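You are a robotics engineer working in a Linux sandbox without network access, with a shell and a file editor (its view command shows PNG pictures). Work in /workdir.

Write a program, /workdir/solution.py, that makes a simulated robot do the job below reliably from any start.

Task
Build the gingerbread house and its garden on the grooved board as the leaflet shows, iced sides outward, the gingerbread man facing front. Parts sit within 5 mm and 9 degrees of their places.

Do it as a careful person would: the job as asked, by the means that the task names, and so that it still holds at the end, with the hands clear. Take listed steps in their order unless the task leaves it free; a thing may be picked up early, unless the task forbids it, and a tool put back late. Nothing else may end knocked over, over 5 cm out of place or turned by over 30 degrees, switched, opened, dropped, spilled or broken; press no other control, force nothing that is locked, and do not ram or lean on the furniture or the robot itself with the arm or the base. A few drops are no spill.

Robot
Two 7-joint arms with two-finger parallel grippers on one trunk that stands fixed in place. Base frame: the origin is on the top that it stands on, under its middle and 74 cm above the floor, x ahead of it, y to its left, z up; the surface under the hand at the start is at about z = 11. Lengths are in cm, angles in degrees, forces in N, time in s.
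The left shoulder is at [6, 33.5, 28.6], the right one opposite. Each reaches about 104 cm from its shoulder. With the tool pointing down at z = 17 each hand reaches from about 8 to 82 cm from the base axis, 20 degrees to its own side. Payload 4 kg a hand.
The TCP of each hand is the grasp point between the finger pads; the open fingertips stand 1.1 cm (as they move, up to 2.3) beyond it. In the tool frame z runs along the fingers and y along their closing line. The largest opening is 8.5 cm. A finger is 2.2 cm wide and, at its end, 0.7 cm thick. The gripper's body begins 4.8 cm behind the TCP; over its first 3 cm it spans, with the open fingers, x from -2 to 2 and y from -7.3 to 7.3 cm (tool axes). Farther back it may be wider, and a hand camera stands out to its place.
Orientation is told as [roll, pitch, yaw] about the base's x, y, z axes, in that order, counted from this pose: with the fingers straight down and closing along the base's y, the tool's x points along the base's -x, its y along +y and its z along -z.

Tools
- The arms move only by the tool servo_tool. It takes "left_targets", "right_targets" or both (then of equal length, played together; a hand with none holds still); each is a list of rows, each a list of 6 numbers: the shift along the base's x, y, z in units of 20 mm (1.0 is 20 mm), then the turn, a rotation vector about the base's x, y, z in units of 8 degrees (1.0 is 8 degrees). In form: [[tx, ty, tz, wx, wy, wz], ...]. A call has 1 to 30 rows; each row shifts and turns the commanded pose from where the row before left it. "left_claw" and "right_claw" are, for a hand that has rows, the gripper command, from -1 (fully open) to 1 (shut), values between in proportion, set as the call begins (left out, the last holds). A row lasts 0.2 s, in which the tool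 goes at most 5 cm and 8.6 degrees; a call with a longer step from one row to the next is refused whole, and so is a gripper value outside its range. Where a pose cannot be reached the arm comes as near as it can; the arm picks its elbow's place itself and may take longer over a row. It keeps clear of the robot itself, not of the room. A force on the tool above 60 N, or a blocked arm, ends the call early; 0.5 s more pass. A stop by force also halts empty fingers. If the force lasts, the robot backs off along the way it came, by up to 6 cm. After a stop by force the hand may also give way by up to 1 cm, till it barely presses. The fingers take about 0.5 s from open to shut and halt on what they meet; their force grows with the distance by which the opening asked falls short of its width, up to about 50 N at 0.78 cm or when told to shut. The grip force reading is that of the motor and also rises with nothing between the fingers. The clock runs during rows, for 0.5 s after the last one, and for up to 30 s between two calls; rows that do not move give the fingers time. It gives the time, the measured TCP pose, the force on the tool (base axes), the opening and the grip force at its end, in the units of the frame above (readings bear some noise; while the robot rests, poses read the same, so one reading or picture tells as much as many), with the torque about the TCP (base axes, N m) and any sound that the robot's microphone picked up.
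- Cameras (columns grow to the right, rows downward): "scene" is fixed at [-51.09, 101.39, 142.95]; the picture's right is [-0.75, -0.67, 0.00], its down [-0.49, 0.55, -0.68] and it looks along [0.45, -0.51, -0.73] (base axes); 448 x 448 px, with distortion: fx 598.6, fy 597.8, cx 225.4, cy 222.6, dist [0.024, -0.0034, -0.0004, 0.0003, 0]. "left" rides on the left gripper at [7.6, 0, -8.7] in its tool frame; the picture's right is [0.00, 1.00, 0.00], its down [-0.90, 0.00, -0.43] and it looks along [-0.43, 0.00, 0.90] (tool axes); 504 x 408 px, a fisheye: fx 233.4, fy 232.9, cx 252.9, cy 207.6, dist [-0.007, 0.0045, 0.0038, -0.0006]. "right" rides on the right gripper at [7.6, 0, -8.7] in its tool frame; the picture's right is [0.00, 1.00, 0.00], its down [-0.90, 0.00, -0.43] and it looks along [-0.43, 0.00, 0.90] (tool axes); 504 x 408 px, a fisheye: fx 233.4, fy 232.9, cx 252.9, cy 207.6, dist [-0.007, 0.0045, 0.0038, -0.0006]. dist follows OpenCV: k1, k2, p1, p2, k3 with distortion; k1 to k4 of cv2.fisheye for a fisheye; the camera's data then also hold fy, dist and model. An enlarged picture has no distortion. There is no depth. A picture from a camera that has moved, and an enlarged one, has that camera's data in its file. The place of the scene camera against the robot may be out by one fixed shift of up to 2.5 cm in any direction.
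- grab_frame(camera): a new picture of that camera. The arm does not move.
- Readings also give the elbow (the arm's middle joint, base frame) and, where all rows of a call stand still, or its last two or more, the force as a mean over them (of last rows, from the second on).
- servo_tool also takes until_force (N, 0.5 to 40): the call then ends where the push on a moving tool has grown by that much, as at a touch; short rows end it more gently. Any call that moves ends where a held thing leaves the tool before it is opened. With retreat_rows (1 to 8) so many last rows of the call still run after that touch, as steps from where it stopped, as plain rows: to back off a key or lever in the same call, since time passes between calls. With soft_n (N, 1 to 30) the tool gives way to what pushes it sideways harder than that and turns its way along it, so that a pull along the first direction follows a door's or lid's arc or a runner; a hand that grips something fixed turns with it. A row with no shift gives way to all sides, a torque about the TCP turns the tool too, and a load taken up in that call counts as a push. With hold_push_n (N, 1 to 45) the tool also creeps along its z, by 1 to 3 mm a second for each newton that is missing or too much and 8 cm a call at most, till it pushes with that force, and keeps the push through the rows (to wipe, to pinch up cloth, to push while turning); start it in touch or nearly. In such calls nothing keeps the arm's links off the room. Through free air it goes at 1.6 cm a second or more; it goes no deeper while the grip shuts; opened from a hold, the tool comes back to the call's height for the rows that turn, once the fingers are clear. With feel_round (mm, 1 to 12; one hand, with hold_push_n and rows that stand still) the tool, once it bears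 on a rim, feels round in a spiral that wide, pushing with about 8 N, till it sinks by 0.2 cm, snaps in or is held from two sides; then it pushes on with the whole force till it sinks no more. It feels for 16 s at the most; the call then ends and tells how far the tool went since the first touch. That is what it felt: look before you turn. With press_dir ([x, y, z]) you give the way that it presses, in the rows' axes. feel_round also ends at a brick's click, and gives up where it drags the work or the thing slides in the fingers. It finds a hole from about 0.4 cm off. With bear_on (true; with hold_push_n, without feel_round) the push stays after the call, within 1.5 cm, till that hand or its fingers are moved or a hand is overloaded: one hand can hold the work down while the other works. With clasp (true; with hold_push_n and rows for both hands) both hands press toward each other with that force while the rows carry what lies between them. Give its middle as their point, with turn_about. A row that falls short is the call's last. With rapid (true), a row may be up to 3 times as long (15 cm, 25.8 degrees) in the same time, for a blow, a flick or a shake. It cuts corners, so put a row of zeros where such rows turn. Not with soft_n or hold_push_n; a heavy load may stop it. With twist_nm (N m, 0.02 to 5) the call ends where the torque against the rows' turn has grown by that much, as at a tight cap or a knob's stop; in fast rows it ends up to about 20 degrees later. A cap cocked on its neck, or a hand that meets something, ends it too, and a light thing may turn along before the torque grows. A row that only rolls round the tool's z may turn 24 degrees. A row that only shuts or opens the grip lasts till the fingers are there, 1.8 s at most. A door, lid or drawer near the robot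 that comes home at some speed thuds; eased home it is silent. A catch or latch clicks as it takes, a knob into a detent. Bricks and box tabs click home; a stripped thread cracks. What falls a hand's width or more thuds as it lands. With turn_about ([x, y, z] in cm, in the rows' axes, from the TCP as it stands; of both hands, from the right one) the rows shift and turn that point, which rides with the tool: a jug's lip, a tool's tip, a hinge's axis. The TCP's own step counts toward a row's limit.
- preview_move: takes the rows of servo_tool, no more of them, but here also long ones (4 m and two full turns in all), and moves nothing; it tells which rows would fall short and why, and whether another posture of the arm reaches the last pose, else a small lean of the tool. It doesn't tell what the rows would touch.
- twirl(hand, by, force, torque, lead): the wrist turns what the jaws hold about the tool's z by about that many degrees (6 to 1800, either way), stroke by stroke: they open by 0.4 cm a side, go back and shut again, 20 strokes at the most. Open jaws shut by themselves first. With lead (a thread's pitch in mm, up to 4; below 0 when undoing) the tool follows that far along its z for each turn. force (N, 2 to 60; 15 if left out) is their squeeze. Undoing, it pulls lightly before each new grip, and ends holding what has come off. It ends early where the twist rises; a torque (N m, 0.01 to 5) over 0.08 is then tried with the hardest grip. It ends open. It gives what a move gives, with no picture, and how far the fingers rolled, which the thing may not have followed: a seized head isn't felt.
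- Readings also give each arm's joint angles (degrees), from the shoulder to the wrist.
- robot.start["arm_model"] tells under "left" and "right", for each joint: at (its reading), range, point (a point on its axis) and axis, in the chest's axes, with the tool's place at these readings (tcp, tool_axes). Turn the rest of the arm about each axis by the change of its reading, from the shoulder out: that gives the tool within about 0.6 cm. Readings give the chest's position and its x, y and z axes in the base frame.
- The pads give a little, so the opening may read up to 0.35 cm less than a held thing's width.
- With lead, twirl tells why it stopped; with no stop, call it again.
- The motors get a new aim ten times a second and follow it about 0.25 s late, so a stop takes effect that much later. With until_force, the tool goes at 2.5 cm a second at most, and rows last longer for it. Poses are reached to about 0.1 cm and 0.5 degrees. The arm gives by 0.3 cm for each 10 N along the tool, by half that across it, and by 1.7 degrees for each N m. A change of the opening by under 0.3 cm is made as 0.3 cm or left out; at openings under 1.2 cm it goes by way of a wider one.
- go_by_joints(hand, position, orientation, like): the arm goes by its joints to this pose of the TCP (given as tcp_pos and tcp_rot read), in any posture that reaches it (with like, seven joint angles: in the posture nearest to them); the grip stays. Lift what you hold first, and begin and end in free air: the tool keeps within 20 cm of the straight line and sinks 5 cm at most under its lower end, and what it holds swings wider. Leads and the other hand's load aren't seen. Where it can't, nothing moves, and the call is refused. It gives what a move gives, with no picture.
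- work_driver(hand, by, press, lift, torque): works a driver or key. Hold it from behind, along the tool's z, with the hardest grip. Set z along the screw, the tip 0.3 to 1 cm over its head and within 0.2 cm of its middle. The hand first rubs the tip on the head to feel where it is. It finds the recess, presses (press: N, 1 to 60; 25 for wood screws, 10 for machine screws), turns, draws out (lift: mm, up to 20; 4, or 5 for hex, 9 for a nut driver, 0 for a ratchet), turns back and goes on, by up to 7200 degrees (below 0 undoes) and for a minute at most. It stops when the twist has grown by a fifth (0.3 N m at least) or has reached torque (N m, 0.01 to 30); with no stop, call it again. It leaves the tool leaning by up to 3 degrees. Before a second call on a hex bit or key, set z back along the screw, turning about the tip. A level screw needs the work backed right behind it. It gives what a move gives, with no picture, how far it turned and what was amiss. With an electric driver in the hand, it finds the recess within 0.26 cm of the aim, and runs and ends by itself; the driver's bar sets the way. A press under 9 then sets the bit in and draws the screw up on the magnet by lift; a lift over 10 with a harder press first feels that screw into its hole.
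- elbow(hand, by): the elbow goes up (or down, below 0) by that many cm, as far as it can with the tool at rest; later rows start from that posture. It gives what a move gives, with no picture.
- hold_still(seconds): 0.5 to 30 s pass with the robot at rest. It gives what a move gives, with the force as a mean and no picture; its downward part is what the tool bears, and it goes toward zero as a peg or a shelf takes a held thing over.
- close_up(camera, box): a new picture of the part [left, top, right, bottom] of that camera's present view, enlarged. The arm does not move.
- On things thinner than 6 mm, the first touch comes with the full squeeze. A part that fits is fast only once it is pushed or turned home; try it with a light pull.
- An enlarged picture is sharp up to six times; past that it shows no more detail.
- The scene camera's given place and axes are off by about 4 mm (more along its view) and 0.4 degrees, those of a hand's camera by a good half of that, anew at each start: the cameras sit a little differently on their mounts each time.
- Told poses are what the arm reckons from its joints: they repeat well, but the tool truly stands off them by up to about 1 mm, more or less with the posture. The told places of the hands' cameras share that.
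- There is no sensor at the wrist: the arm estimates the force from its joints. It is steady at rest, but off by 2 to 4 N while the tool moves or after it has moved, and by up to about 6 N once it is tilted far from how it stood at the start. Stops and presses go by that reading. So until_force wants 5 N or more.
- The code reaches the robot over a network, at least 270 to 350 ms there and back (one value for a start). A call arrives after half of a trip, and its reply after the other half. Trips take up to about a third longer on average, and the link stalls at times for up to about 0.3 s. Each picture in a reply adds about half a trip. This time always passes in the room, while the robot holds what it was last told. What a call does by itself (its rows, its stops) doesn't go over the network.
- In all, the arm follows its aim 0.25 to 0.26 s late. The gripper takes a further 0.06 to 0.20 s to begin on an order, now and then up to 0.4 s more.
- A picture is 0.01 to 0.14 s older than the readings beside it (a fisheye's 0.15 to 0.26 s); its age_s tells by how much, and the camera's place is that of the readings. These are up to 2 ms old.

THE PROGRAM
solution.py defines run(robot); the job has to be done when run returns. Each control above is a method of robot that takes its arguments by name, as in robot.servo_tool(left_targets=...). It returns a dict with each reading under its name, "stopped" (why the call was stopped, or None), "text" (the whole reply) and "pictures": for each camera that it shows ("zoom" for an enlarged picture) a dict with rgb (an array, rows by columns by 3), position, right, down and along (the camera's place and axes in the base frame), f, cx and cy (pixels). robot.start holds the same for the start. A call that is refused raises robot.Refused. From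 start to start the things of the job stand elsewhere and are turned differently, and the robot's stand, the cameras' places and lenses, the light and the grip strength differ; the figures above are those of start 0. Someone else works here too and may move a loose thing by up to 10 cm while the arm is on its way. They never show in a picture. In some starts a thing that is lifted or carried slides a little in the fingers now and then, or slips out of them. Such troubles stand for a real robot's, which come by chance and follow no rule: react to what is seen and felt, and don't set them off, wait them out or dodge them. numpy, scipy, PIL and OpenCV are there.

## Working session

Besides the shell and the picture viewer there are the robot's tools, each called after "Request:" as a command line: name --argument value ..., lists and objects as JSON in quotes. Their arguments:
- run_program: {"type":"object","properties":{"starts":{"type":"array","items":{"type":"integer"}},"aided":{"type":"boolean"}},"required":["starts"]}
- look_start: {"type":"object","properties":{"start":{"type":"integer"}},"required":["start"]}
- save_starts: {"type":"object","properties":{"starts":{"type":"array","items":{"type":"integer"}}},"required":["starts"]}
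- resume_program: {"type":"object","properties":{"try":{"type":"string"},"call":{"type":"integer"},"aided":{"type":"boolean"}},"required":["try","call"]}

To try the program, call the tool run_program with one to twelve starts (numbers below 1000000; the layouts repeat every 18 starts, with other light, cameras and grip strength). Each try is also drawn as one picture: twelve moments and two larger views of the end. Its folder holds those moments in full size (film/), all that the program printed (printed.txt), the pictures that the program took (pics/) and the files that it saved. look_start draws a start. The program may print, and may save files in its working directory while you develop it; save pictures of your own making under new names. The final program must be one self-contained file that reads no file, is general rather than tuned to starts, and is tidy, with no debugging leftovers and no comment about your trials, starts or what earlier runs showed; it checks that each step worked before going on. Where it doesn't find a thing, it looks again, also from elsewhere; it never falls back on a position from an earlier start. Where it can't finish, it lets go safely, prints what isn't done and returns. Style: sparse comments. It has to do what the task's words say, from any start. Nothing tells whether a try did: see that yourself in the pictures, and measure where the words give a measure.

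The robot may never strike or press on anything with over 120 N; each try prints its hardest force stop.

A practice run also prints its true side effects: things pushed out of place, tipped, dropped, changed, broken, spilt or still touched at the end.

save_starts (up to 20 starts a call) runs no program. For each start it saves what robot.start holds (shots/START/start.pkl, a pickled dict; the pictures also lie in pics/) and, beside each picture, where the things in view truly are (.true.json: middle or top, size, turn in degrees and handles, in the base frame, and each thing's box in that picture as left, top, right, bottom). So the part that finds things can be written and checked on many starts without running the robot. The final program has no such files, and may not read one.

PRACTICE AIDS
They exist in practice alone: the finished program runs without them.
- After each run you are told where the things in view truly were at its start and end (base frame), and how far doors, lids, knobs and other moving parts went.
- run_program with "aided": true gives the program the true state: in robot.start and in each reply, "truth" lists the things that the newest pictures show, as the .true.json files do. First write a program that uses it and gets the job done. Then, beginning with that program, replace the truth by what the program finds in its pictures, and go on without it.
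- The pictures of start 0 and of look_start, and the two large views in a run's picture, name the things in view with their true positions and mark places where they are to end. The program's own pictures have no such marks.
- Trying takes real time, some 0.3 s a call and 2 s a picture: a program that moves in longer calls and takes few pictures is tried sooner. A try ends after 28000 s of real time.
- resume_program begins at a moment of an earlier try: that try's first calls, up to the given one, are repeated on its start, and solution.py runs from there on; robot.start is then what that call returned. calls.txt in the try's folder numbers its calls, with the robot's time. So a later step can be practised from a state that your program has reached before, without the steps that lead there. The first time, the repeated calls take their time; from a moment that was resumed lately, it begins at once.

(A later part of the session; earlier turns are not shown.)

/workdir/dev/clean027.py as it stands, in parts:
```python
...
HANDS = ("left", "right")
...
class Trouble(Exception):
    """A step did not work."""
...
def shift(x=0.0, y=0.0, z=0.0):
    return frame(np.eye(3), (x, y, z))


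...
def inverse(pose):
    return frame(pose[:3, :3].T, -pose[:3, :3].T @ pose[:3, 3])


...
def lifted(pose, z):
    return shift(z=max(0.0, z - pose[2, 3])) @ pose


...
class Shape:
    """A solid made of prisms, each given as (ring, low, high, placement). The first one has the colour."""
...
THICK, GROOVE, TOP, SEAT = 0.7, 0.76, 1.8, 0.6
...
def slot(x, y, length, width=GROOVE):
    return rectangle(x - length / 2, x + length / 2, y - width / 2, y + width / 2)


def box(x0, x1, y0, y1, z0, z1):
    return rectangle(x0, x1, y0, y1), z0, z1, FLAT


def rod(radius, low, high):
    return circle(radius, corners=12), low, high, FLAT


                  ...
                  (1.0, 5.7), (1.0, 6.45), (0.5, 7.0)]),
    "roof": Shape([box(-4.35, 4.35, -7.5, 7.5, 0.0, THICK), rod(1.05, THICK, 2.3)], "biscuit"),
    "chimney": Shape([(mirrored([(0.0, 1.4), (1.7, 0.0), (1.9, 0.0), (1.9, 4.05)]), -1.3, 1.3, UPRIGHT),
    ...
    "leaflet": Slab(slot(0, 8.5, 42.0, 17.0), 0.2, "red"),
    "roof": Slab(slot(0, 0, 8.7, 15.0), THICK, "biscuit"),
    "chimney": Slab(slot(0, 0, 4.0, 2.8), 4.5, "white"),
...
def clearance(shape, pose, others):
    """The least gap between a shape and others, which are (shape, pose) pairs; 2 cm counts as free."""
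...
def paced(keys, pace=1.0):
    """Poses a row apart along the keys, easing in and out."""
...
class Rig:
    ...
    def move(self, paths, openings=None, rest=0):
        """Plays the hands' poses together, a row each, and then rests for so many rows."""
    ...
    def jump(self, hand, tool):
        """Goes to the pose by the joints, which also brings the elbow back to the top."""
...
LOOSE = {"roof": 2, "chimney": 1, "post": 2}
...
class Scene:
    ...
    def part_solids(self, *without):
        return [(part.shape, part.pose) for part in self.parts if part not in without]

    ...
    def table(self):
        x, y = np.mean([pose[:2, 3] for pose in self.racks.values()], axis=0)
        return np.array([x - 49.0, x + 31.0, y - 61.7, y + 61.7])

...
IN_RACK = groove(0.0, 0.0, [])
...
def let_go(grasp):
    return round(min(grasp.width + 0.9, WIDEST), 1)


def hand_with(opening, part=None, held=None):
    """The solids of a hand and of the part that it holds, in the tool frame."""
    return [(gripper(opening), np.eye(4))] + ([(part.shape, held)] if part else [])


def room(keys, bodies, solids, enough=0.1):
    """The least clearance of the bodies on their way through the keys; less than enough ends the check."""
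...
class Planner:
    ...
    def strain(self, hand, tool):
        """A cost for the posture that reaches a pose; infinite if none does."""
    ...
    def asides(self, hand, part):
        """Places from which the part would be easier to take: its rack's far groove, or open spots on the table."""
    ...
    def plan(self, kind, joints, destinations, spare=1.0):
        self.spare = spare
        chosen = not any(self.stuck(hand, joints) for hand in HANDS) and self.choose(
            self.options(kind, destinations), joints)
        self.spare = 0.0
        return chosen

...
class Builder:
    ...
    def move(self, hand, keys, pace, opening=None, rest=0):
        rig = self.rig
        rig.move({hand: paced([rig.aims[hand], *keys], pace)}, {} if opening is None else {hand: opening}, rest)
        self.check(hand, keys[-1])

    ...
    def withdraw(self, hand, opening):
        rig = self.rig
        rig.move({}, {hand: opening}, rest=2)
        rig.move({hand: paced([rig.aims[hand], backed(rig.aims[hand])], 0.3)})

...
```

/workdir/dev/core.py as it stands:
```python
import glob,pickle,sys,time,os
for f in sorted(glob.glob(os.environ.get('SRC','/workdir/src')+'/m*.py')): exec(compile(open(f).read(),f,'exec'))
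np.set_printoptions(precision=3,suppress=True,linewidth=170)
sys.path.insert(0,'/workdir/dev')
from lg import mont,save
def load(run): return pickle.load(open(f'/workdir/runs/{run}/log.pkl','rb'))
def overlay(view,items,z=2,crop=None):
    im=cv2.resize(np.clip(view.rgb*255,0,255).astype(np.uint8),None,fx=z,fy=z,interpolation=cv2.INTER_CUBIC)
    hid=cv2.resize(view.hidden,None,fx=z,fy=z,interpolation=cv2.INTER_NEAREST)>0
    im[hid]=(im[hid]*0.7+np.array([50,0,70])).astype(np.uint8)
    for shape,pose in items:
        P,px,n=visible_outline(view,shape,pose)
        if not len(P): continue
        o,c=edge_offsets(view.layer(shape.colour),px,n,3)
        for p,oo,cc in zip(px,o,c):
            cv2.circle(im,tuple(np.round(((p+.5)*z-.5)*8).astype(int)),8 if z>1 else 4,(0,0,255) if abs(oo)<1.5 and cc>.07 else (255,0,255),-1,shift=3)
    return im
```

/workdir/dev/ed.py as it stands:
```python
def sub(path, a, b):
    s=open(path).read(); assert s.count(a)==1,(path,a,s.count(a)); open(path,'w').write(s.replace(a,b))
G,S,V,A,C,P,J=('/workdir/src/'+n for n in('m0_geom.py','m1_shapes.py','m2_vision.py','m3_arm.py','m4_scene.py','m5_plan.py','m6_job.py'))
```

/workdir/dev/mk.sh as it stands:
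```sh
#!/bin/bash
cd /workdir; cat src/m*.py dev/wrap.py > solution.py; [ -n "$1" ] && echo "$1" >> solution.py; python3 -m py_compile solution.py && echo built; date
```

```bash
cd /workdir; cat runs/*/notes.txt 2>/dev/null | grep -i -E "trouble|setback|shift|not seen|gone|moved|whole" | sed -E 's/[0-9.\-]+//g' | sort | uniq -c | sort -rn | head -30; cat dev/replay.py
```

```text
     59  s trouble it does not go in
     45  s trouble there is no way to reach it
     31  s trouble it is gone
     28  s trouble it has been moved
     19  s trouble it has shifted in the fingers
     15  s trouble there is nothing between the fingers
     14  s trouble it is not seen in the fingers
      9  s trouble the arms are in each other's way
      8  s trouble no clear way
      6  s trouble there is no clear way
      5  s trouble stopped in row  (left hand): the held thing left the tool; the commanded pose is now the measured one
      5  s trouble it is nowhere to be seen
      2  s trouble the hand fell short
      2  s trouble stopped in row  (right hand): the held thing left the tool; the commanded pose is now the measured one
      2  s trouble it is not whole between the fingers
      1  s trouble nothing between the fingers
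      1  s trouble no way to its place
      1  s trouble it does not sit at its place
import core
from core import *
import json,os
exec(compile(open(os.environ.get('SRC','/workdir/dev')+'/wrap.py').read(),'wrap','exec'),core.__dict__)
def rundir(run): return glob.glob(f'/workdir/runs/{run}' if '_' in run and run[0].isdigit() and 'start' in run else f'/workdir/runs/{run}*')[0]
class Stop(Exception): pass
class Replay:
    replay=True
    class Refused(Exception): pass
    def __init__(s,run,until=10**9):
        s.dir=rundir(run); d=pickle.load(open(s.dir+'/log.pkl','rb')); s.log,s.snaps,s.start=d['log'],d['snaps'],d['start']; s.i=0; s.until=until
        files=sorted(f for f in os.listdir(s.dir+'/pics') if f.endswith('png') and not f.startswith('000')); files.sort(key=lambda f:int(f.split('_')[0]))
        s.files={}; k=0
        for i,(n,_,r) in enumerate(s.log):
            if n in('grab_frame','close_up') and 'refused' not in r: s.files[i]=files[k]; k+=1
        for c,p in s.start['pictures'].items(): p['rgb']=cv2.imread(f'{s.dir}/pics/000_{c}.png')[...,::-1]
    def reply(s,i):
        r=dict(s.log[i][2])
        if i in s.files: r['pictures']={c:dict(p,rgb=cv2.imread(f'{s.dir}/pics/{s.files[i]}')[...,::-1]) for c,p in r['pictures'].items()}
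        return r
    def __getattr__(s,name):
        def call(**k):
            if s.i>=min(len(s.log),s.until): raise core._Done()
            if s.log[s.i][0]!=name: print('diverged at',s.i,name,s.log[s.i][0]); raise core._Done()
            s.i+=1; r=s.reply(s.i-1)
            if 'refused' in r: raise s.Refused(r['refused'])
            return r
        return call
def play(run,hook=None,until=10**9):
    core._log.clear(); core._notes.clear(); core._tried.clear(); core.HOOK=hook; core.INJECT=[49.18, 51.7, 53.72, 53.67] if run.startswith('014') else []; core.run(Replay(run,until)); return list(core._notes)
if __name__=='__main__':
    # replay.py run tags calls_from calls_to
    run,tags=sys.argv[1],sys.argv[2].split(','); lo,hi=int(sys.argv[3]),int(sys.argv[4]); ims=[]; names=[]
    def hook(tag,*a):
        if tag in tags and len(core._log)>=lo and (not os.environ.get('K') or getattr(a[0],'part',a[0]).kind in os.environ['K'].split(',')) and len(ims)<16:
            if tag=='register': items=[(a[1],BOARD,a[2].pose)]
            else: items=[(v,getattr(a[0],'part',a[0]).shape,a[2].pose) for v in a[1]]
            for v,sh,pose in items:
                im=overlay(v,[(sh,pose)],2); px=v.project(carry(pose,sh.corners))*2; c=(px.min(0)+px.max(0))/2; h=min(np.ptp(px,axis=0).max()/2+25,400)
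                im=cv2.getRectSubPix(im,(int(2*h),int(2*h)),tuple(map(float,c))); ims.append(cv2.resize(im,(400,400),interpolation=cv2.INTER_AREA)); names.append(f'{len(core._log)} {tag}')
    n=play(run,hook,hi)
    if len(sys.argv)>5: print('\n'.join(x for x in n if int(x.split()[0])>=lo))
    if ims: save('dev/a.png',mont(ims,4,names))
```

```bash
cd /workdir; for f in $(grep -l "held thing left" runs/*/notes.txt); do echo "== $f"; grep -n -B4 -A3 "trouble stopped in row.*held thing left" $f | cut -c1-190; done | head -90; grep -l -i "left the tool" runs/02[78]*/calls.txt runs/02[78]*/printed.txt; head -5 runs/028_start3026/calls.txt | cut -c1-200
```

```text
== runs/014_start0/notes.txt
== runs/014_start1/notes.txt
116-171 272s plan == roof right g(0.5 -0.8 3.4) z(-0.23 0.39 -0.89) at (15 -22) to (3.5 4.5) j(30 1 -12 111 -36 50 -110)
117-173 278s again (0.08 0.03 0.00)(0.0 0.0 -0.1)
118-175 281s near (-0.05 0.09 0.00)(0.0 0.0 0.0)
119-177 285s grip 1.96 48.0N F(0.6 0.6 5.0) 
120:178 286s trouble stopped in row 1 (right hand): the held thing left the tool; the commanded pose is now the measured one
121-178 286s plan == roof right g(0.5 -0.8 3.4) z(-0.23 0.39 -0.89) at (15 -22) to (3.5 4.5) j(31 38 -14 136 6 34 -18)
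122-180 288s again (0.00 0.00 0.00)(0.0 0.0 0.0)
123-182 291s trouble it is gone
== runs/014_start11/notes.txt
== runs/014_start12/notes.txt
118-162 259s plan == roof left g(0.2 0.3 3.4) z(-0.10 -0.18 -0.98) at (26 51) to (-3.5 4.5) j(62 23 2 124 15 30 102)
119-165 269s again (0.15 -0.07 0.00)(0.0 0.0 -0.3) T roof pane(-0.15 0.04 0.15) y-1 t0
120-167 272s near (0.01 -0.03 0.00)(0.0 0.0 0.0) T roof pane(-0.18 0.03 0.15) y-1 t0
121-169 276s grip 2.03 4.5N F(0.3 -0.6 0.0) 
122:170 278s trouble stopped in row 2 (left hand): the held thing left the tool; the commanded pose is now the measured one
123-170 278s plan == roof left g(0.2 0.3 3.4) z(-0.10 -0.18 -0.98) at (26 51) to (-3.5 4.5) j(-12 42 54 130 -52 50 22)
124-172 280s again (0.00 0.00 0.00)(0.0 0.0 0.0) T roof pane(-0.18 0.03 0.15) y0 t0
125-174 282s trouble it is gone
== runs/014_start16/notes.txt
102-153 250s plan == roof left g(-0.0 -0.9 3.4) z(0.00 0.45 -0.89) at (22 36) to (-3.5 4.5) j(-1 -3 -14 116 -40 64 -87)
103-155 256s again (-0.09 0.17 0.00)(0.0 0.0 -0.2) T roof pane(-0.08 0.05 0.15) y-180 t0
104-157 258s near (-0.02 0.03 0.00)(0.0 0.0 0.0) T roof pane(-0.11 0.08 0.15) y-180 t0
105-159 262s grip 1.84 43.7N F(0.3 1.5 -1.5) 
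106:160 263s trouble stopped in row 1 (left hand): the held thing left the tool; the commanded pose is now the measured one
107-160 263s plan == roof left g(-0.0 -0.9 3.4) z(0.00 0.45 -0.89) at (22 36) to (-3.5 4.5) j(-14 37 -4 132 4 38 -4)
108-162 266s again (0.00 0.00 0.00)(0.0 0.0 0.0) T roof pane(-0.11 0.08 0.15) y-180 t0
109-164 268s trouble it is gone
== runs/014_start2/notes.txt
88-129 204s plan == roof left g(-0.0 -0.4 3.4) z(0.00 0.21 -0.98) at (18 59) to (-3.5 4.5) j(41 18 -18 134 27 27 96)
89-132 215s again (0.01 -0.03 0.00)(0.0 0.0 0.0) T roof pane(-0.06 -0.05 0.15) y0 t0
90-134 217s near (-0.03 0.03 0.00)(0.0 0.0 0.0) T roof pane(-0.11 -0.06 0.15) y0 t0
91-136 221s grip 1.83 40.3N F(1.6 2.7 1.9) 
92:137 222s trouble stopped in row 1 (left hand): the held thing left the tool; the commanded pose is now the measured one
93-137 222s plan == roof left g(-0.0 -0.4 3.4) z(0.00 0.21 -0.98) at (18 59) to (-3.5 4.5) j(-39 38 34 125 -29 38 40)
94-139 225s again (0.00 0.00 0.00)(0.0 0.0 0.0)
95-141 227s trouble it is gone
== runs/014_start3/notes.txt
== runs/014_start9/notes.txt
== runs/020_start18/notes.txt
286-349 569s felt (0.0, 0.0) -0.6
287-350 573s steer (-0.06 0.06 0.04)(0.1 0.0 0.0) F(0.7 2.6 1.5) 
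288-350 573s felt (0.0, 0.0) 0.7
289-351 575s steer (-0.08 0.04 0.16)(0.2 0.0 0.2) F(-0.8 1.1 0.6) stopped in row 6 (left hand): the held thing left the tool; the commanded pose is now the measured one
290:352 577s trouble stopped in row 6 (left hand): the held thing left the tool; the commanded pose is now the measured one
291-355 583s register left 309/309 (0.03 -0.02 0.01)(0.0 0.0 0.0)
292-356 583s inspect 91/119 (-0.53 -0.06 0.11)(0.0 17.8 -0.1) sd(0.01 0.02 0.01) T biscuit f(-0.00 -0.09 -0.09) y-0 t5 g0.68/3.4
293-358 590s register left 94/98 (-0.11 -0.17 0.04)(0.0 0.0 0.0)
== runs/020_start24/notes.txt
300-380 644s again (0.16 0.14 0.00)(0.0 0.0 0.0) T biscuit f(-0.06 -0.15 0.00) y-0 t0
301-382 647s sighted 45/46
302-382 647s near (-0.00 0.05 -0.00)(-0.0 0.0 -0.0) T biscuit f(-0.06 -0.20 0.00) y-0 t0
303-384 651s grip 0.73 4.0N F(-3.2 -0.2 2.0) 
304:385 652s trouble stopped in row 4 (left hand): the held thing left the tool; the commanded pose is now the measured one
305-389 661s register left 240/240 (0.07 -0.03 -0.05)(0.0 -0.0 -0.0)
306-390 661s register right 221/222 (-0.06 -0.13 0.05)(-0.0 -0.1 -0.0)
307-391 661s inspect 88/112 (0.24 0.12 -0.21)(0.0 -8.1 -0.0) sd(0.02 0.02 0.02) T biscuit f(-0.08 -0.06 -0.12) y-0 t14 g0.68/2.8
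== runs/020_start32/notes.txt
99-127 236s again (0.10 0.09 -0.00)(0.0 0.0 -0.2) T biscuit d(0.06 -0.01 0.05) y0 t0
100-129 238s sighted 28/46
101-129 238s near (0.03 0.11 -0.00)(-0.1 0.0 0.0) T biscuit d(0.03 -0.13 0.05) y0 t0
102-131 242s grip 0.72 4.1N F(-1.4 0.8 0.2) 
103:132 244s trouble stopped in row 4 (right hand): the held thing left the tool; the commanded pose is now the measured one
104-136 252s register right 402/402 (0.04 -0.03 0.02)(0.0 -0.1 -0.0)
105-137 252s register left 421/421 (-0.07 0.04 0.05)(0.1 0.1 0.1)
106-138 252s inspect 47/68 (0.00 0.05 0.00)(0.0 0.8 0.0) sd(0.04 0.03 0.02) T biscuit d(-0.01 0.00 -0.07) y-0 t1 g0.68/3.7
== runs/021_start43/notes.txt
1 1.6 s servo_tool
2 10.8 s go_by_joints
3 20.1 s go_by_joints
4 21.9 s servo_tool
5 22.3 s grab_frame
```

```bash
cd /workdir; echo "--- before"; python3 dev/z1.py; cd dev; python3 - <<'E'
from ed import *
sub(S,'Shape([box(-4.35, 4.35, -7.5, 7.5, 0.0, THICK), rod(1.05, THICK, 2.3)], "biscuit")','Shape([box(-4.17, 4.17, -7.45, 7.45, 0.0, 0.65), rod(1.05, 0.65, 2.3)], "biscuit")')
E
cd ..; echo "--- after"; python3 dev/z1.py; grep -n "def asides" -A18 src/m5_plan.py; grep -n "def put_back" -A16 src/m6_job.py; tail -22 src/m6_job.py
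```

```text
--- before
roof 6
358 358
show 128 284 [ 0.     0.208 -0.978] [ 0.004 -0.067  0.064 -0.006  0.006  0.005]
 hover 176 229 178 228 0.05552450077803173 [-0.21  -0.126  0.055 -0.001  0.003 -0.007]
show 126 283 [ 0.     0.208 -0.978] [-0.009 -0.034  0.065 -0.005  0.007  0.005]
 hover 176 223 178 222 0.047737058677694684 [-0.2   -0.142  0.054 -0.002  0.002 -0.007]
show 170 284 [ 0.     0.208 -0.978] [-0.156 -0.104  0.018  0.     0.009  0.   ]
 hover 184 234 180 235 0.023949739823934068 [-0.074 -0.121  0.121 -0.007 -0.001 -0.003]
show 170 283 [ 0.     0.208 -0.978] [ 0.171 -0.063  0.11  -0.01   0.005  0.008]
 hover 133 218 157 226 0.4792080970294723 [-0.03  -0.096  0.004  0.001  0.002 -0.001]
--- after
roof 6
393 393
show 242 271 [ 0.     0.208 -0.978] [-0.023 -0.116  0.178 -0.001  0.002  0.003]
 hover 170 199 173 200 0.012324177497347426 [-0.016 -0.021 -0.033 -0.004  0.004 -0.002]
show 244 270 [ 0.     0.208 -0.978] [-0.033 -0.098  0.189 -0.001  0.003  0.001]
 hover 172 200 174 200 0.007134396189076634 [-0.01  -0.027 -0.042 -0.004  0.001 -0.001]
show 242 272 [ 0.     0.208 -0.978] [-0.026 -0.165  0.19   0.     0.001  0.002]
 hover 177 201 177 200 0.009240834391279215 [-0.018 -0.001 -0.032 -0.006  0.003 -0.002]
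show 248 271 [ 0.     0.208 -0.978] [-0.027 -0.119  0.189  0.     0.002  0.001]
 hover 169 199 170 199 0.010771473596562359 [-0.02  -0.036 -0.03  -0.005  0.002 -0.001]
332:    def asides(self, hand, part):
333-        """Places from which the part would be easier to take: its rack's far groove, or open spots on the table."""
334-        scene, solids = self.scene, self.scene.solids(part)
335-        if part.home in HANDS:
336-            target = scene.racks[part.home] @ shift(z=0.4)
337-            free = clearance(part.shape, target, scene.part_solids()) > 1.0
338-            return [(0.0, IN_RACK, target)] * int(free)
339-        x0, x1, y0, y1 = scene.table() + [8, -8, 8, -8]
340-        spots = sorted((abs(np.hypot(*(self.arms[hand].shoulder[:2] - (x, y))) - 42.0) / 5, x, y)
341-                       for x in np.arange(max(x0, 10.0), x1, 4.0) for y in np.arange(y0, y1, 4.0))
342-        spots = itertools.islice((spot for spot in spots if clearance(ELBOW_ROOM, shift(*spot[1:]), solids) > 0), 4)
343-        return [(cost, ON_TABLE, shift(x, y) @ turn("z", heading(part.pose) + yaw))
344-                for cost, x, y in spots for yaw in range(0, 360, 45)] * (part.kind in LOOSE)
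345-
346-    def options(self, kind, destinations):
347-        """Plans for a part of that kind that the arms reach, with their costs."""
348-        for hand, part in itertools.product(HANDS, self.scene.waiting(kind)):
349-            def cost(pose, grasp):
350-                across = SIDE[hand] * carry(inverse(self.scene.board), pose[:3, 3])[0]
352:    def put_back(self):
353-        """Lets go of the held part where it came from, or else where it can stand."""
354-        plan, part = self.plan, self.plan.part
355-        ends = [(0.0, ON_TABLE if part.kind in LOOSE else IN_RACK, self.origin)] * (part.home != "board")
356-        for _, place, target in ends + self.planner.asides(plan.hand, part)[:8]:
357-            self.plan = plan._replace(place=place, target=target)
358-            with suppress(Trouble):
359-                return self.put()
360-            if self.plan is None:
361-                return None
362-        self.plan = plan
363-        raise Trouble("there is nowhere to put it down")
364-
365-    # ---- checking
366-
367-    def sits(self, part, views):
368-        """Whether a part that was built in is still at its place, as far as the views can tell."""
            for kind in PLACES:
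                if not any(map(self.planner.vacancies, RESTS_ON.get(kind, ()))):
                    self.complete(kind)
            hand = min(HANDS, key=lambda each: np.linalg.norm(self.rig.tools[each] - self.planner.overhead()))
            self.review([part for part in self.scene.parts if part.place], hand)
            if not any(map(self.planner.vacancies, PLACES)):
                break


def run(robot):
    builder = Builder(robot)
    try:
        builder.get_ready()
        builder.survey()
        builder.build()
    except Trouble as trouble:
        print("Stopped:", trouble)
    if builder.scene.parts and builder.plan is None:
        with suppress(Trouble):
            builder.regroup(HANDS)
    undone = [kind for kind in PLACES for _ in builder.planner.vacancies(kind)]
    print("Not in place: " + ", ".join(undone) if undone else "The house and its garden are built.")
```

```bash
cd /workdir/dev; python3 - <<'E'
from ed import *
sub(S,'slot(0, 0, 8.7, 15.0), THICK, "biscuit")','slot(0, 0, 8.35, 14.9), 0.65, "biscuit")')
sub(P,'''    def asides(self, hand, part):
        """Places from which the part would be easier to take: its rack's far groove, or open spots on the table."""
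        scene, solids = self.scene, self.scene.solids(part)
        if part.home in HANDS:
            target = scene.racks[part.home] @ shift(z=0.4)
            free = clearance(part.shape, target, scene.part_solids()) > 1.0
            return [(0.0, IN_RACK, target)] * int(free)
        x0, x1, y0, y1 = scene.table() + [8, -8, 8, -8]
''','''    def asides(self, hand, part):
        """Places from which the part would be easier to take: its rack's far groove, or open spots on the table."""
        if part.home in HANDS:
            target = self.scene.racks[part.home] @ shift(z=0.4)
            free = clearance(part.shape, target, self.scene.part_solids()) > 1.0
            return [(0.0, IN_RACK, target)] * int(free)
        return self.open_spots(hand, part) * (part.kind in LOOSE)

    def open_spots(self, hand, part):
        solids = self.scene.solids(part)
        x0, x1, y0, y1 = self.scene.table() + [8, -8, 8, -8]
''')
sub(P,'''for cost, x, y in spots for yaw in range(0, 360, 45)] * (part.kind in LOOSE)''','''for cost, x, y in spots for yaw in range(0, 360, 45)]''')
sub(J,'''        raise Trouble("there is nowhere to put it down")
''','''        raise Trouble("a part can't be put back")

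    def set_down(self):
        """The last resort for a held part: stands it on an open spot of the table."""
        rig, planner = self.rig, self.planner
        hand, part, grasp = self.plan[:3]
        tools = [shift(z=0.1) @ pose @ inverse(self.held) for _, _, pose in planner.open_spots(hand, part)]
        for tool in sorted(tools, key=lambda tool: planner.strain(hand, tool)):
            keys = [lifted(tool, 35.0), tool]
            if self.plan and room(keys, hand_with(let_go(grasp)), self.scene.solids(part)) > 0.1:
                with suppress(Trouble):
                    rig.move({hand: paced([rig.aims[hand], lifted(rig.aims[hand], 35.0)], 0.4)})
                    rig.jump(hand, keys[0])
                    self.move(hand, keys, 0.3)
                    self.plan, part.pose = None, tool @ self.held
                    self.withdraw(hand, let_go(grasp))
''')
sub(J,'''    if builder.scene.parts and builder.plan is None:
''','''    if builder.plan:
        builder.set_down()
    if builder.scene.parts and not builder.plan:
''')
E
cd ..; cat dev/u6.py; cat dev/s17.py | head -40; ls shots | head -40; python3 - <<'E'
import pickle,glob
for s in (0,1,6,7,14):
    d=pickle.load(open(f'/workdir/shots/{s}/start.pkl','rb')); print(s,d['left_tcp_pos'])
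E
```

```text
from core import *
from multiprocessing import Pool
S=pickle.load(open('dev/scenes.pkl','rb'))
def make(st):
    start=pickle.load(open(f'shots/{st}/start.pkl','rb')); arms={h:Arm(h,start) for h in HANDS}
    sc=Scene(arms); d=S[st]; sc.board,sc.leaflet,sc.racks=d['board'],d['leaflet'],d['racks']; sc.parts=[Part(k,p,h or 'table') for k,p,h in d['parts']]
    return arms,sc,Planner(arms,sc)
def home(arms,pl):
    T={h:hand_at((42.0, SIDE[h] * 19.0, 38.0), 180) for h in HANDS}
    return {h:arms[h].toward(arms[h].posture(T[h]),T[h]) for h in HANDS}
def idx(pl,arms,h,q): 
    t=arms[h].forward(q[h])[0]; return int(np.argmin([np.linalg.norm(t-r) for r in pl.rests(h)]))
def sim(st):
    arms,sc,pl=make(st); q=home(arms,pl); out=[]; T=time.time(); rows=0
    for kind in PLACES:
        n=0
        while pl.vacancies(kind) and n<4:
            n+=1; t=time.time(); mark=''; r=None
            r=pl.plan(kind,q,pl.destinations)
            if not r: q=home(arms,pl); r=pl.plan(kind,q,pl.destinations); mark='J'
            if not r: r=pl.plan(kind,q,pl.asides); mark='A'
            if not r: out.append(f'{kind}:FAIL'); break
            p,trip=r; h=p.hand; o=OTHER[h]; g=p.grasp; held=inverse(g.pose); rm=min(pl.pick_room(p),pl.put_room(p))
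            pl.spare=1.0; trip,q2=pl.fetching(p,q); pl.spare=0.0; i=idx(pl,arms,o,q2)
            if p.place.poses:
                t2=pl.warily(pl.trip,q2,h,Route([],0,[q2[h]])); q2=after(q2,t2) if t2 else q2; mark+='' if t2 else '?'
            k=idx(pl,arms,o,q2); t3=pl.warily(pl.bringing,p,q2,held); keys=pl.way_down(p,held)
            if not t3: out.append(f'{kind}:NOBRING'); break
            q=after(q2,t3); j=idx(pl,arms,o,q); q[h]=pl.follow(h,q[h],paced([*keys[1:],backed(keys[-1])]))[-1]
            rows+=sum(max(len(x.poses) for x in m.values()) for m in trip+t3)
            p.part.pose=p.target
            if p.place.poses: p.part.place,p.part.home=p.place,'board'
            lean=np.degrees(np.arccos(-g.pose[2,2]))
            out.append(f"{kind[:2]}{h[0].upper()}{mark}"+(f"{lean:.0f}" if lean>1 else '')+('e' if g.width==7.2 else '')+(f'r{i}{k}{j}' if i or j or k else '')+(f'm{rm:.2f}' if rm<.3 else '')+(f"[{time.time()-t:.0f}s]" if time.time()-t>8 else '')+(f"x{(g.pose@shift(z=1))[0,3]:.1f}" if abs((g.pose@shift(z=1))[0,3])>.3 and g.width==THICK else '')+('' if pl.in_sight(p) else 'B')+(f"@{p.target[:2,3].round()}" if p.place is ON_TABLE else ''))
    return f"{st} {' '.join(out)} {rows} {time.time()-T:.0f}s"
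if __name__=='__main__':
    with Pool(2) as P:
        for x in P.imap(sim,eval(sys.argv[1]) if len(sys.argv)>1 else range(18)): print(x,flush=True)
from core import *
def tool(r,hand): return frame(Rotation.from_euler('xyz',r[hand+'_tcp_rot'],degrees=True).as_matrix(),r[hand+'_tcp_pos'])@DOWN
for run in sys.argv[1:]:
    d=load(run); L=d['log']; last=None
    for H in HANDS:
      print(run,H)
      p=d['start']['pictures'][H]; cam=frame(np.c_[p['right'],p['down'],p['along']],p['position'])
      print('start', difference(tool(d['start'],H),cam@inverse(MOUNT))[:3])
      c=0
      for i,(n,k,r) in enumerate(L):
        if 'left_tcp_pos' in r: last=r
        if n in('grab_frame','close_up') and k['camera']==H:
            hand=k['camera']; p=list(r['pictures'].values())[0]
            cam=frame(np.c_[p['right'],p['down'],p['along']],p['position'])
            t=tool(last,hand); e=difference(t,cam@inverse(MOUNT)); s=stride(t,cam@inverse(MOUNT))
            print(i+1,n[:4],e[:3],np.degrees(e[3:]),'base',s[:3],'at',t[:3,3].round(0), 'yaw',round(heading(t)))
            c+=1
            if c>22: break
0
1
10
11
12
13
14
15
16
17
2
3
4
5
6
7
8
9
0 [44.14, 12.87, 28.08]
1 [42.6, 45.96, 32.82]
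6 [54.34, 2.77, 30.96]
7 [45.33, -7.73, 32.71]
14 [37.49, -3.08, 27.22]
```

```bash
cd /workdir; cat dev/s10.py; timeout 560 python3 dev/u6.py "range(18)"
```

```text
# all candidates of every inspect, with truth-free scores
from replay import *
import core
def one(run):
    out=[]; real=core.fit; fits=[]
    def spy(*a,**k):
        r=real(*a,**k); fits.append(r); return r
    core.fit=spy; core.Builder.show.__globals__['fit']=spy
    def hook(tag,*a):
        if tag=='inspect':
            cands=[f for f in fits[-6:] if f.expected and np.linalg.norm(f.pose[:3,3]-a[2].pose[:3,3])<8]
            best=max(cands,key=lambda f:f.found-0.5*(f.expected-f.found))
            if len(cands)>2 or best is not a[2] and a[0].part.shape.miss(best.pose,a[2].pose)>0.2:
                out.append(f"{run} {len(core._log)} {a[0].part.kind} "+' '.join(f"{'*'*(f is a[2])}{'+'*(f is best)}{f.found}/{f.expected}@{np.degrees(difference(a[3],f.pose)[4]):.0f}"+core._truth(a[0].part.shape,f.pose).split('(')[-1].split(')')[0].join('()') for f in cands))
        fits.clear()
    try: play(run,hook)
    except Exception as e: out.append(f'{run} {e!r}')
    core.fit=real
    return out
for run in sorted(os.listdir('runs')):
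    if any(run.startswith(p) for p in sys.argv[1:]): print('\n'.join(one(run)),flush=True)
0 plR waR waL15x-1.0 doL doL8x0.4 roR roL12 chR loR8 loL8 upR8 upL maR feL22 feR22x1.4 poL15 poL30r103 657 36s
1 plR8 waR waL15x-1.0 doL doLx0.4 roL12 roR27 chR15 loR loL15 upR upL8 maR feR15 feL45[13s]x-2.6 poR poL15 672 45s
2 plR waR waL15x-1.0 doL doL8x0.4 roL12 roR12 chR loR loL15 upR8 upL8 maR feR15 feL22 poR poL30r001 634 30s
3 plR waR waL15x-1.0 doL doL8x0.4 roL roR27 chR loR loL15 upL8 upR maR feR15 feL22 poR poL15 631 28s
4 plR waR waL15x-1.0 doL doLx0.4 roL roR12 chR loR loL15 upR upL8 maR feR15 feL30r001 poR poL30r001 650 30s
5 plR waR waL15x-1.0 doL doL8x0.4 roL12 roR27 chR loR loL15 upR upL8 maR feR15 feL22 poL15 poR15 681 30s
6 plR waR15 waL22 doL8r001 doL15x0.4 roR12 roL27 chR45 loRJ15 loL15 upL8r400 upR8r500 maR feR15r400 feL15r400[13s]x1.4 poR poL 775 46s
7 plR waL15r500 waRr400x-1.8 doL15r001 doRr401x0.4 roRr004 roL12r005 chRA34@[ 46. -46.] chRr001 loL15 loLr501 upR8r501 upRA45 upL8r401 maLr401B feR22r401x2.6 feRA37e feL8r401 poR15 poRA15r004[9s]@[ 46. -46.] poR 925 71s
8 plR waR waL15x-1.0 doL doL8x0.4 roL12 roR20 chR loR loL15 upR upL8 maR feR15 feL22 poR15 poL30r001 653 31s
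9 plR waR waL15x-1.0 doL doL8x0.4 roL27 roR27 chR loR loL8 upL8 upR maR feR15 feL22 poR poL15 637 27s
10 plR waR waL15x-1.0 doL doL8x0.4 roL12 roR20 chR15 loR15 loL15 upL8r400 upR8r500 maR feL37r001 feL8r401 poL poR15 681 37s
11 plR waR waL15x-1.0 doL doL8x0.4 roL12 roR20 chR30 loR loL8 upR8 upL8 maR feR15 feL15 poR poL 653 28s
12 plR waR waL15x-1.0 doL doL8x0.4 roL12 roR27 chR loL8 loR8 upR8 upL maR feL22 feR30r001x1.4 poR poL 665 30s
13 plR waR8 waL15x-1.0 doLr001 doL8x0.4 roRr003 roL20r004 chR loL15 loR15 upL8 upL8r501 maR feL30r001 feL15r501 poL poR15 762 35s
14 plRr001 waL15r500 waRr500x-1.8 doL15r001 doRr401x0.4 roR20 roL27 chRr001 loL15 loR37r001 upR8r400 upRA45 upL8r400 maLr500 feRJ15r401[10s]x2.6 feRA37e feL8r401 poR15 poL 798 57s
15 plR waR waL15x-1.0 doL doLx0.4 roR12 roL27 chR loR loL15 upR8 upL8 maR feR15 feL30r001 poR poL15 670 29s
16 plR waR waL15x-1.0 doL doL8x0.4 roR12 roL27 chR loL loR8 upL8 upR8 maL15r300 feL22 feR15 poL poR15 624 29s
17 plR waR8 waL15x-1.0 doL doL8x0.4 roR roL chLr100 loR8 loL15 upR8 upL8 maR feL30r001 feR30r001x1.4 poL poR15 707 29s
```

```bash
cd /workdir; dev/mk.sh "
def _lower(s): raise Impasse('forced')
Builder.lower = _lower
_run3 = run
def run(robot):
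    global SKIP
    keep = {44: 'plain gable', 42: 'fence', 54: 'post'}.get(int(robot.start['left_tcp_pos'][0]), 'man')
    SKIP = [k for k in PLACES if k != keep]
    _run3(robot)
"; tail -12 solution.py
```

```text
built
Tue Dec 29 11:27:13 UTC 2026
            _pk.dump(dict(log=_log, snaps=_snaps, start={k: ({c: {a: b for a, b in p.items() if a != 'rgb'} for c, p in v.items()} if k == 'pictures' else v) for k, v in robot.start.items()}), open('log.pkl', 'wb'))
            open('notes.txt', 'w').write('\n'.join(_notes) + '\n')

def _lower(s): raise Impasse('forced')
Builder.lower = _lower
_run3 = run
def run(robot):
    global SKIP
    keep = {44: 'plain gable', 42: 'fence', 54: 'post'}.get(int(robot.start['left_tcp_pos'][0]), 'man')
    SKIP = [k for k in PLACES if k != keep]
    _run3(robot)
```

Request:
run_program --starts '[0,1,6,7]' --aided true

```text
start 0: the program ran to its end; ended at 108 s after 42 calls; force stops 0; side effects: none; picture: runs/032_start0/film.png
truly, at the start (base frame, cm): grooved board middle [37.9, 1.7, 0.9], turned -91.0 degrees; doorway gable middle [43.5, 28.5, 6.7], turned -90.0 degrees; plain gable middle [43.5, -26.5, 6.7], turned -90.0 degrees; biscuit door middle [38.5, 21.7, 3.1], turned -90.0 degrees; gingerbread man middle [38.5, -20.3, 3.9], turned -90.0 degrees; window wall middle [38.5, 31.7, 4.1], turned -90.0 degrees; lower tree half middle [33.5, 23.9, 4.3], turned -90.0 degrees; upper tree half middle [33.5, 33.1, 4.4], turned -90.0 degrees; biscuit fence middle [28.5, 32.5, 2.5], turned -90.0 degrees; candy post middle [15.1, 23.5, 3.2], turned -112.0 degrees; window wall middle [38.5, -29.7, 4.1], turned -90.0 degrees; lower tree half middle [33.5, -21.9, 4.3], turned -90.0 degrees; upper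 tree half middle [33.5, -31.1, 4.4], turned -90.0 degrees; biscuit fence middle [28.5, -30.5, 2.5], turned -90.0 degrees; candy post middle [17.4, 8.3, 3.2], turned 29.0 degrees; roof panel middle [36.2, 48.7, 1.3], turned -36.0 degrees
truly, at the end (base frame, cm): grooved board middle [37.9, 1.7, 0.9], turned -91.0 degrees; doorway gable middle [43.5, 28.5, 6.7], turned -90.0 degrees; plain gable middle [14.0, -4.8, 6.3], turned 91.0 degrees; biscuit door middle [38.5, 21.7, 3.1], turned -90.0 degrees; gingerbread man middle [38.5, -20.3, 3.9], turned -90.0 degrees; window wall middle [38.5, 31.7, 4.1], turned -90.0 degrees; lower tree half middle [33.5, 23.9, 4.3], turned -90.0 degrees; upper tree half middle [33.5, 33.1, 4.4], turned -90.0 degrees; biscuit fence middle [28.5, 32.5, 2.5], turned -90.0 degrees; candy post middle [15.1, 23.5, 3.2], turned -112.0 degrees; window wall middle [38.5, -29.7, 4.1], turned -90.0 degrees; lower tree half middle [33.5, -21.9, 4.3], turned -90.0 degrees; upper tree half middle [33.5, -31.1, 4.4], turned -90.0 degrees; biscuit fence middle [28.5, -30.5, 2.5], turned -90.0 degrees; candy post middle [17.4, 8.3, 3.2], turned 29.0 degrees; roof panel middle [36.2, 48.7, 1.3], turned -36.0 degrees
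The plain gable has to wait: forced.
Stopped: a part can't be put back
Not in place: plain gable, wall, wall, doorway gable, door, roof, roof, chimney, lower tree, lower tree, upper tree, upper tree, man, fence, fence, post, post
placed 0

start 1: the program ran to its end; ended at 101 s after 39 calls; force stops 0; side effects: none; picture: runs/032_start1/film.png
truly, at the start (base frame, cm): grooved board middle [33.5, 22.0, 0.9], turned -92.0 degrees; doorway gable middle [43.5, 48.5, 6.7], turned -90.0 degrees; plain gable middle [43.5, -6.5, 6.7], turned -90.0 degrees; biscuit door middle [38.5, 41.7, 3.1], turned -90.0 degrees; gingerbread man middle [38.5, -0.3, 3.9], turned -90.0 degrees; window wall middle [38.5, 51.7, 4.1], turned -90.0 degrees; lower tree half middle [33.5, 43.9, 4.3], turned -90.0 degrees; upper tree half middle [33.5, 53.1, 4.4], turned -90.0 degrees; biscuit fence middle [28.5, 52.5, 2.5], turned -90.0 degrees; candy post middle [38.5, 60.3, 3.2], turned 134.0 degrees; window wall middle [38.5, -9.7, 4.1], turned -90.0 degrees; lower tree half middle [33.5, -1.9, 4.3], turned -90.0 degrees; upper tree half middle [33.5, -11.1, 4.4], turned -90.0 degrees; biscuit fence middle [28.5, -10.5, 2.5], turned -90.0 degrees; candy post middle [54.4, -4.5, 3.2], turned 85.0 degrees; roof panel middle [14.7, 65.8, 1.3], turned -90.0 degrees
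truly, at the end (base frame, cm): grooved board middle [33.5, 22.0, 0.9], turned -92.0 degrees; doorway gable middle [43.5, 48.5, 6.7], turned -90.0 degrees; plain gable middle [43.5, -6.5, 6.7], turned -90.0 degrees; biscuit door middle [38.5, 41.7, 3.1], turned -90.0 degrees; gingerbread man middle [38.5, -0.3, 3.9], turned -90.0 degrees; window wall middle [38.5, 51.7, 4.1], turned -90.0 degrees; lower tree half middle [33.5, 43.9, 4.3], turned -90.0 degrees; upper tree half middle [33.5, 53.1, 4.4], turned -90.0 degrees; biscuit fence middle [28.5, 52.5, 2.5], turned -90.0 degrees; candy post middle [38.5, 60.3, 3.2], turned 134.0 degrees; window wall middle [38.5, -9.7, 4.1], turned -90.0 degrees; lower tree half middle [33.5, -1.9, 4.3], turned -90.0 degrees; upper tree half middle [33.5, -11.1, 4.4], turned -90.0 degrees; biscuit fence middle [10.0, 11.1, 2.1], turned -89.0 degrees; candy post middle [54.4, -4.5, 3.2], turned 85.0 degrees; roof panel middle [14.7, 65.8, 1.3], turned -90.0 degrees
The fence has to wait: forced.
Stopped: a part can't be put back
Not in place: plain gable, wall, wall, doorway gable, door, roof, roof, chimney, lower tree, lower tree, upper tree, upper tree, man, fence, fence, post, post
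placed 0

start 6: the program ran to its end; ended at 156 s after 56 calls; force stops 0; side effects: none; picture: runs/032_start6/film.png
truly, at the start (base frame, cm): grooved board middle [25.0, -0.6, 0.9], turned -90.0 degrees; doorway gable middle [33.5, 28.5, 6.7], turned -90.0 degrees; plain gable middle [33.5, -26.5, 6.7], turned -90.0 degrees; biscuit door middle [28.5, 21.7, 3.1], turned -90.0 degrees; gingerbread man middle [28.5, -20.3, 3.9], turned -90.0 degrees; window wall middle [28.5, 31.7, 4.1], turned -90.0 degrees; lower tree half middle [23.5, 23.9, 4.3], turned -90.0 degrees; upper tree half middle [23.5, 33.1, 4.4], turned -90.0 degrees; biscuit fence middle [18.5, 32.5, 2.5], turned -90.0 degrees; candy post middle [37.3, 24.1, 3.2], turned 34.0 degrees; window wall middle [28.5, -29.7, 4.1], turned -90.0 degrees; lower tree half middle [23.5, -21.9, 4.3], turned -90.0 degrees; upper tree half middle [23.5, -31.1, 4.4], turned -90.0 degrees; biscuit fence middle [18.5, -30.5, 2.5], turned -90.0 degrees; candy post middle [55.6, -36.1, 3.2], turned 45.0 degrees; roof panel middle [11.2, 47.3, 1.3], turned -120.0 degrees
truly, at the end (base frame, cm): grooved board middle [25.0, -0.6, 0.9], turned -90.0 degrees; doorway gable middle [33.5, 28.5, 6.7], turned -90.0 degrees; plain gable middle [33.5, -26.5, 6.7], turned -90.0 degrees; biscuit door middle [28.5, 21.7, 3.1], turned -90.0 degrees; gingerbread man middle [28.5, -20.3, 3.9], turned -90.0 degrees; window wall middle [28.5, 31.7, 4.1], turned -90.0 degrees; lower tree half middle [23.5, 23.9, 4.3], turned -90.0 degrees; upper tree half middle [23.5, 33.1, 4.4], turned -90.0 degrees; biscuit fence middle [18.5, 32.5, 2.5], turned -90.0 degrees; candy post middle [37.3, 24.1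, 3.2], turned 34.0 degrees; window wall middle [28.5, -29.7, 4.1], turned -90.0 degrees; lower tree half middle [23.5, -21.9, 4.3], turned -90.0 degrees; upper tree half middle [23.5, -31.1, 4.4], turned -90.0 degrees; biscuit fence middle [18.5, -30.5, 2.5], turned -90.0 degrees; candy post middle [46.1, -28.6, 3.2], turned 45.0 degrees; roof panel middle [11.2, 47.3, 1.3], turned -120.0 degrees
The post has to wait: forced.
Stopped: a part can't be put back
Not in place: plain gable, wall, wall, doorway gable, door, roof, roof, chimney, lower tree, lower tree, upper tree, upper tree, man, fence, fence, post, post
placed 0

start 7: the program ran to its end; ended at 116 s after 62 calls; force stops 0; side effects: none; picture: runs/032_start7/film.png
truly, at the start (base frame, cm): grooved board middle [21.3, -6.1, 0.9], turned -89.0 degrees; doorway gable middle [28.5, 23.5, 6.7], turned -90.0 degrees; plain gable middle [28.5, -31.5, 6.7], turned -90.0 degrees; biscuit door middle [23.5, 16.7, 3.1], turned -90.0 degrees; gingerbread man middle [23.5, -25.3, 3.9], turned -90.0 degrees; window wall middle [23.5, 26.7, 4.1], turned -90.0 degrees; lower tree half middle [18.5, 18.9, 4.3], turned -90.0 degrees; upper tree half middle [18.5, 28.1, 4.4], turned -90.0 degrees; biscuit fence middle [13.5, 27.5, 2.5], turned -90.0 degrees; window wall middle [23.5, -34.7, 4.1], turned -90.0 degrees; lower tree half middle [18.5, -26.9, 4.3], turned -90.0 degrees; upper tree half middle [18.5, -36.1, 4.4], turned -90.0 degrees; biscuit fence middle [13.5, -35.5, 2.5], turned -90.0 degrees; candy post middle [34.3, -25.1, 3.2], turned 109.0 degrees; roof panel middle [32.8, 43.2, 1.3], turned 102.0 degrees; roof panel middle [42.3, -47.9, 1.3], turned -85.0 degrees
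truly, at the end (base frame, cm): grooved board middle [21.3, -6.1, 0.9], turned -89.0 degrees; doorway gable middle [28.5, 23.5, 6.7], turned -90.0 degrees; plain gable middle [28.5, -31.5, 6.7], turned -90.0 degrees; biscuit door middle [23.5, 16.7, 3.1], turned -90.0 degrees; gingerbread man middle [19.1, -10.3, 2.2], turned -88.0 degrees; window wall middle [23.5, 26.7, 4.1], turned -90.0 degrees; lower tree half middle [18.5, 18.9, 4.3], turned -90.0 degrees; upper tree half middle [18.5, 28.1, 4.4], turned -90.0 degrees; biscuit fence middle [13.5, 27.5, 2.5], turned -90.0 degrees; candy post middle [2.9, 7.4, 3.2], turned -44.0 degrees; window wall middle [23.5, -34.7, 4.1], turned -90.0 degrees; lower tree half middle [18.5, -26.9, 4.3], turned -90.0 degrees; upper tree half middle [18.5, -36.1, 4.4], turned -90.0 degrees; biscuit fence middle [13.5, -35.5, 2.5], turned -90.0 degrees; candy post middle [34.3, -25.1, 3.2], turned 109.0 degrees; roof panel middle [32.8, 43.2, 1.3], turned 102.0 degrees
The man has to wait: it is nowhere to be seen.
The man has to wait: it is nowhere to be seen.
Not in place: plain gable, wall, wall, doorway gable, door, roof, roof, chimney, lower tree, lower tree, upper tree, upper tree, man, fence, fence, post, post
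placed 0
```

```bash
cd /workdir; cut -c1-200 runs/032_start7/notes.txt; echo; cat runs/032_start7/calls.txt | tr '\n' ';' | cut -c1-1800; echo; cut -c1-160 runs/032_start0/notes.txt | tail -8
```

```text
14 33s seams [np.float64(-0.038), np.float64(-0.086)] [[np.float64(-0.011), np.float64(-0.024), np.float64(-0.044)], [np.float64(-0.086), np.float64(-0.086), np.float64(-0.12)]]
14 33s plan == man right g(0.0 0.4 7.8) z(-0.00 -0.26 -0.97) at (23 -25) to (4.2 -6.0) j(-24 -19 -4 124 -13 80 -67)
16 42s again (0.08 -0.19 -0.00)(0.0 0.0 -0.1) T gingerbre(0.14 0.24 0.00) y0 t0
18 44s sighted 16/37
18 44s near (0.12 0.14 -0.01)(-0.1 -0.0 0.1) T gingerbre(0.01 0.10 0.01) y0 t0
20 48s grip 2.05 4.7N F(0.0 -0.8 0.0) 
23 53s register right 688/688 (0.04 -0.11 -0.06)(0.0 -0.0 -0.1)
24 53s register left 724/724 (0.09 0.09 0.04)(0.1 0.1 0.1)
25 53s inspect 63/107 (0.06 -0.03 -0.08)(0.1 -0.6 0.3) sd(0.06 0.05 0.03) T gingerbre(0.05 -0.00 0.08) y0 t16 g2.05/5.4
26 57s trouble stopped in row 7 (right hand): the held thing left the tool; the commanded pose is now the measured one HEARD thud
26 57s plan == man right g(0.0 0.4 7.8) z(-0.00 -0.26 -0.97) at (23 -25) to (4.2 -6.0) j(24 15 -32 128 -7 48 -50) HEARD thud
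28 59s again (-0.00 0.03 0.00)(0.0 -0.0 0.0)
30 62s sighted 0/37
30 62s near (0.00 0.00 0.00)(0.0 0.0 0.0)
32 65s grip 1.87 0.0N F(-0.9 -1.7 0.5) 
38 75s grip 1.87 0.1N F(-0.3 -1.6 -1.1) 
44 85s grip 1.87 0.0N F(-0.3 -2.6 1.7) 
50 94s grip 1.80 0.1N F(0.8 -1.0 -0.3) 
52 98s trouble it is not whole between the fingers
55 101s register left 696/724 (0.05 -0.04 0.05)(0.0 0.0 0.0)
55 101s register right 690/724 (0.05 -0.13 0.06)(-0.0 -0.1 -0.0)
57 101s register left 696/724 (0.05 -0.04 0.04)(0.0 0.0 0.0)
57 101s register right 692/724 (0.05 -0.13 0.06)(-0.0 -0.1 -0.0)

1 2.8 s servo_tool;2 11.7 s go_by_joints;3 18.7 s go_by_joints;4 20.5 s servo_tool;5 20.9 s grab_frame;6 21.4 s grab_frame;7 25.9 s servo_tool;8 26.3 s grab_frame;9 26.8 s grab_frame;10 32.9 s servo_tool;11 33.2 s grab_frame;12 33.8 s grab_frame;13 34.4 s close_up;14 34.9 s close_up;15 41.6 s servo_tool;16 42.0 s grab_frame;17 43.9 s servo_tool;18 44.2 s close_up;19 46.3 s servo_tool;20 48.0 s servo_tool;21 49.6 s servo_tool;22 52.6 s servo_tool;23 53.0 s grab_frame;24 53.5 s close_up;25 54.0 s close_up;26 56.6 s servo_tool;27 59.2 s servo_tool;28 59.6 s grab_frame;29 61.5 s servo_tool;30 61.8 s close_up;31 63.8 s servo_tool;32 65.4 s servo_tool;33 66.9 s servo_tool;34 68.8 s servo_tool;35 70.2 s servo_tool;36 71.7 s servo_tool;37 73.6 s servo_tool;38 75.2 s servo_tool;39 76.9 s servo_tool;40 78.7 s servo_tool;41 80.0 s servo_tool;42 81.4 s servo_tool;43 83.2 s servo_tool;44 84.7 s servo_tool;45 86.2 s servo_tool;46 88.0 s servo_tool;47 89.5 s servo_tool;48 90.9 s servo_tool;49 92.8 s servo_tool;50 94.2 s servo_tool;51 95.8 s servo_tool;52 98.0 s servo_tool;53 101.4 s servo_tool;54 101.8 s close_up;55 102.3 s close_up;56 103.0 s close_up;57 103.5 s close_up;58 105.4 s servo_tool;59 107.1 s servo_tool;60 111.4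 s go_by_joints;61 112.8 s servo_tool;62 115.5 s go_by_joints;

14 34s plan == plain gable right g(0.0 -0.0 11.7) z(-0.00 0.00 -1.00) at (44 -26) to (0.0 10.1) j(6 1 5 109 -12 71 -87)
16 41s again (-0.03 -0.03 -0.00)(0.0 0.0 -0.1) T plain gab(0.06 -0.02 0.03) y-0 t0
18 43s sighted 170/170
18 43s near (-0.03 0.02 -0.00)(-0.0 0.0 0.1) T plain gab(0.09 -0.04 0.03) y-0 t0
20 47s grip 0.68 3.3N F(-1.2 -0.3 0.3) 
23 53s register right 686/686 (-0.06 0.03 -0.06)(-0.0 -0.0 -0.0)
24 53s register left 724/724 (0.01 -0.09 0.05)(0.0 -0.1 -0.0)
25 53s inspect 227/257 (0.08 0.02 -0.01)(0.1 0.3 -0.0) sd(0.02 0.02 0.01) T plain gab(-0.11 -0.10 -0.01) y-0 t0 g0.68/2.9
```

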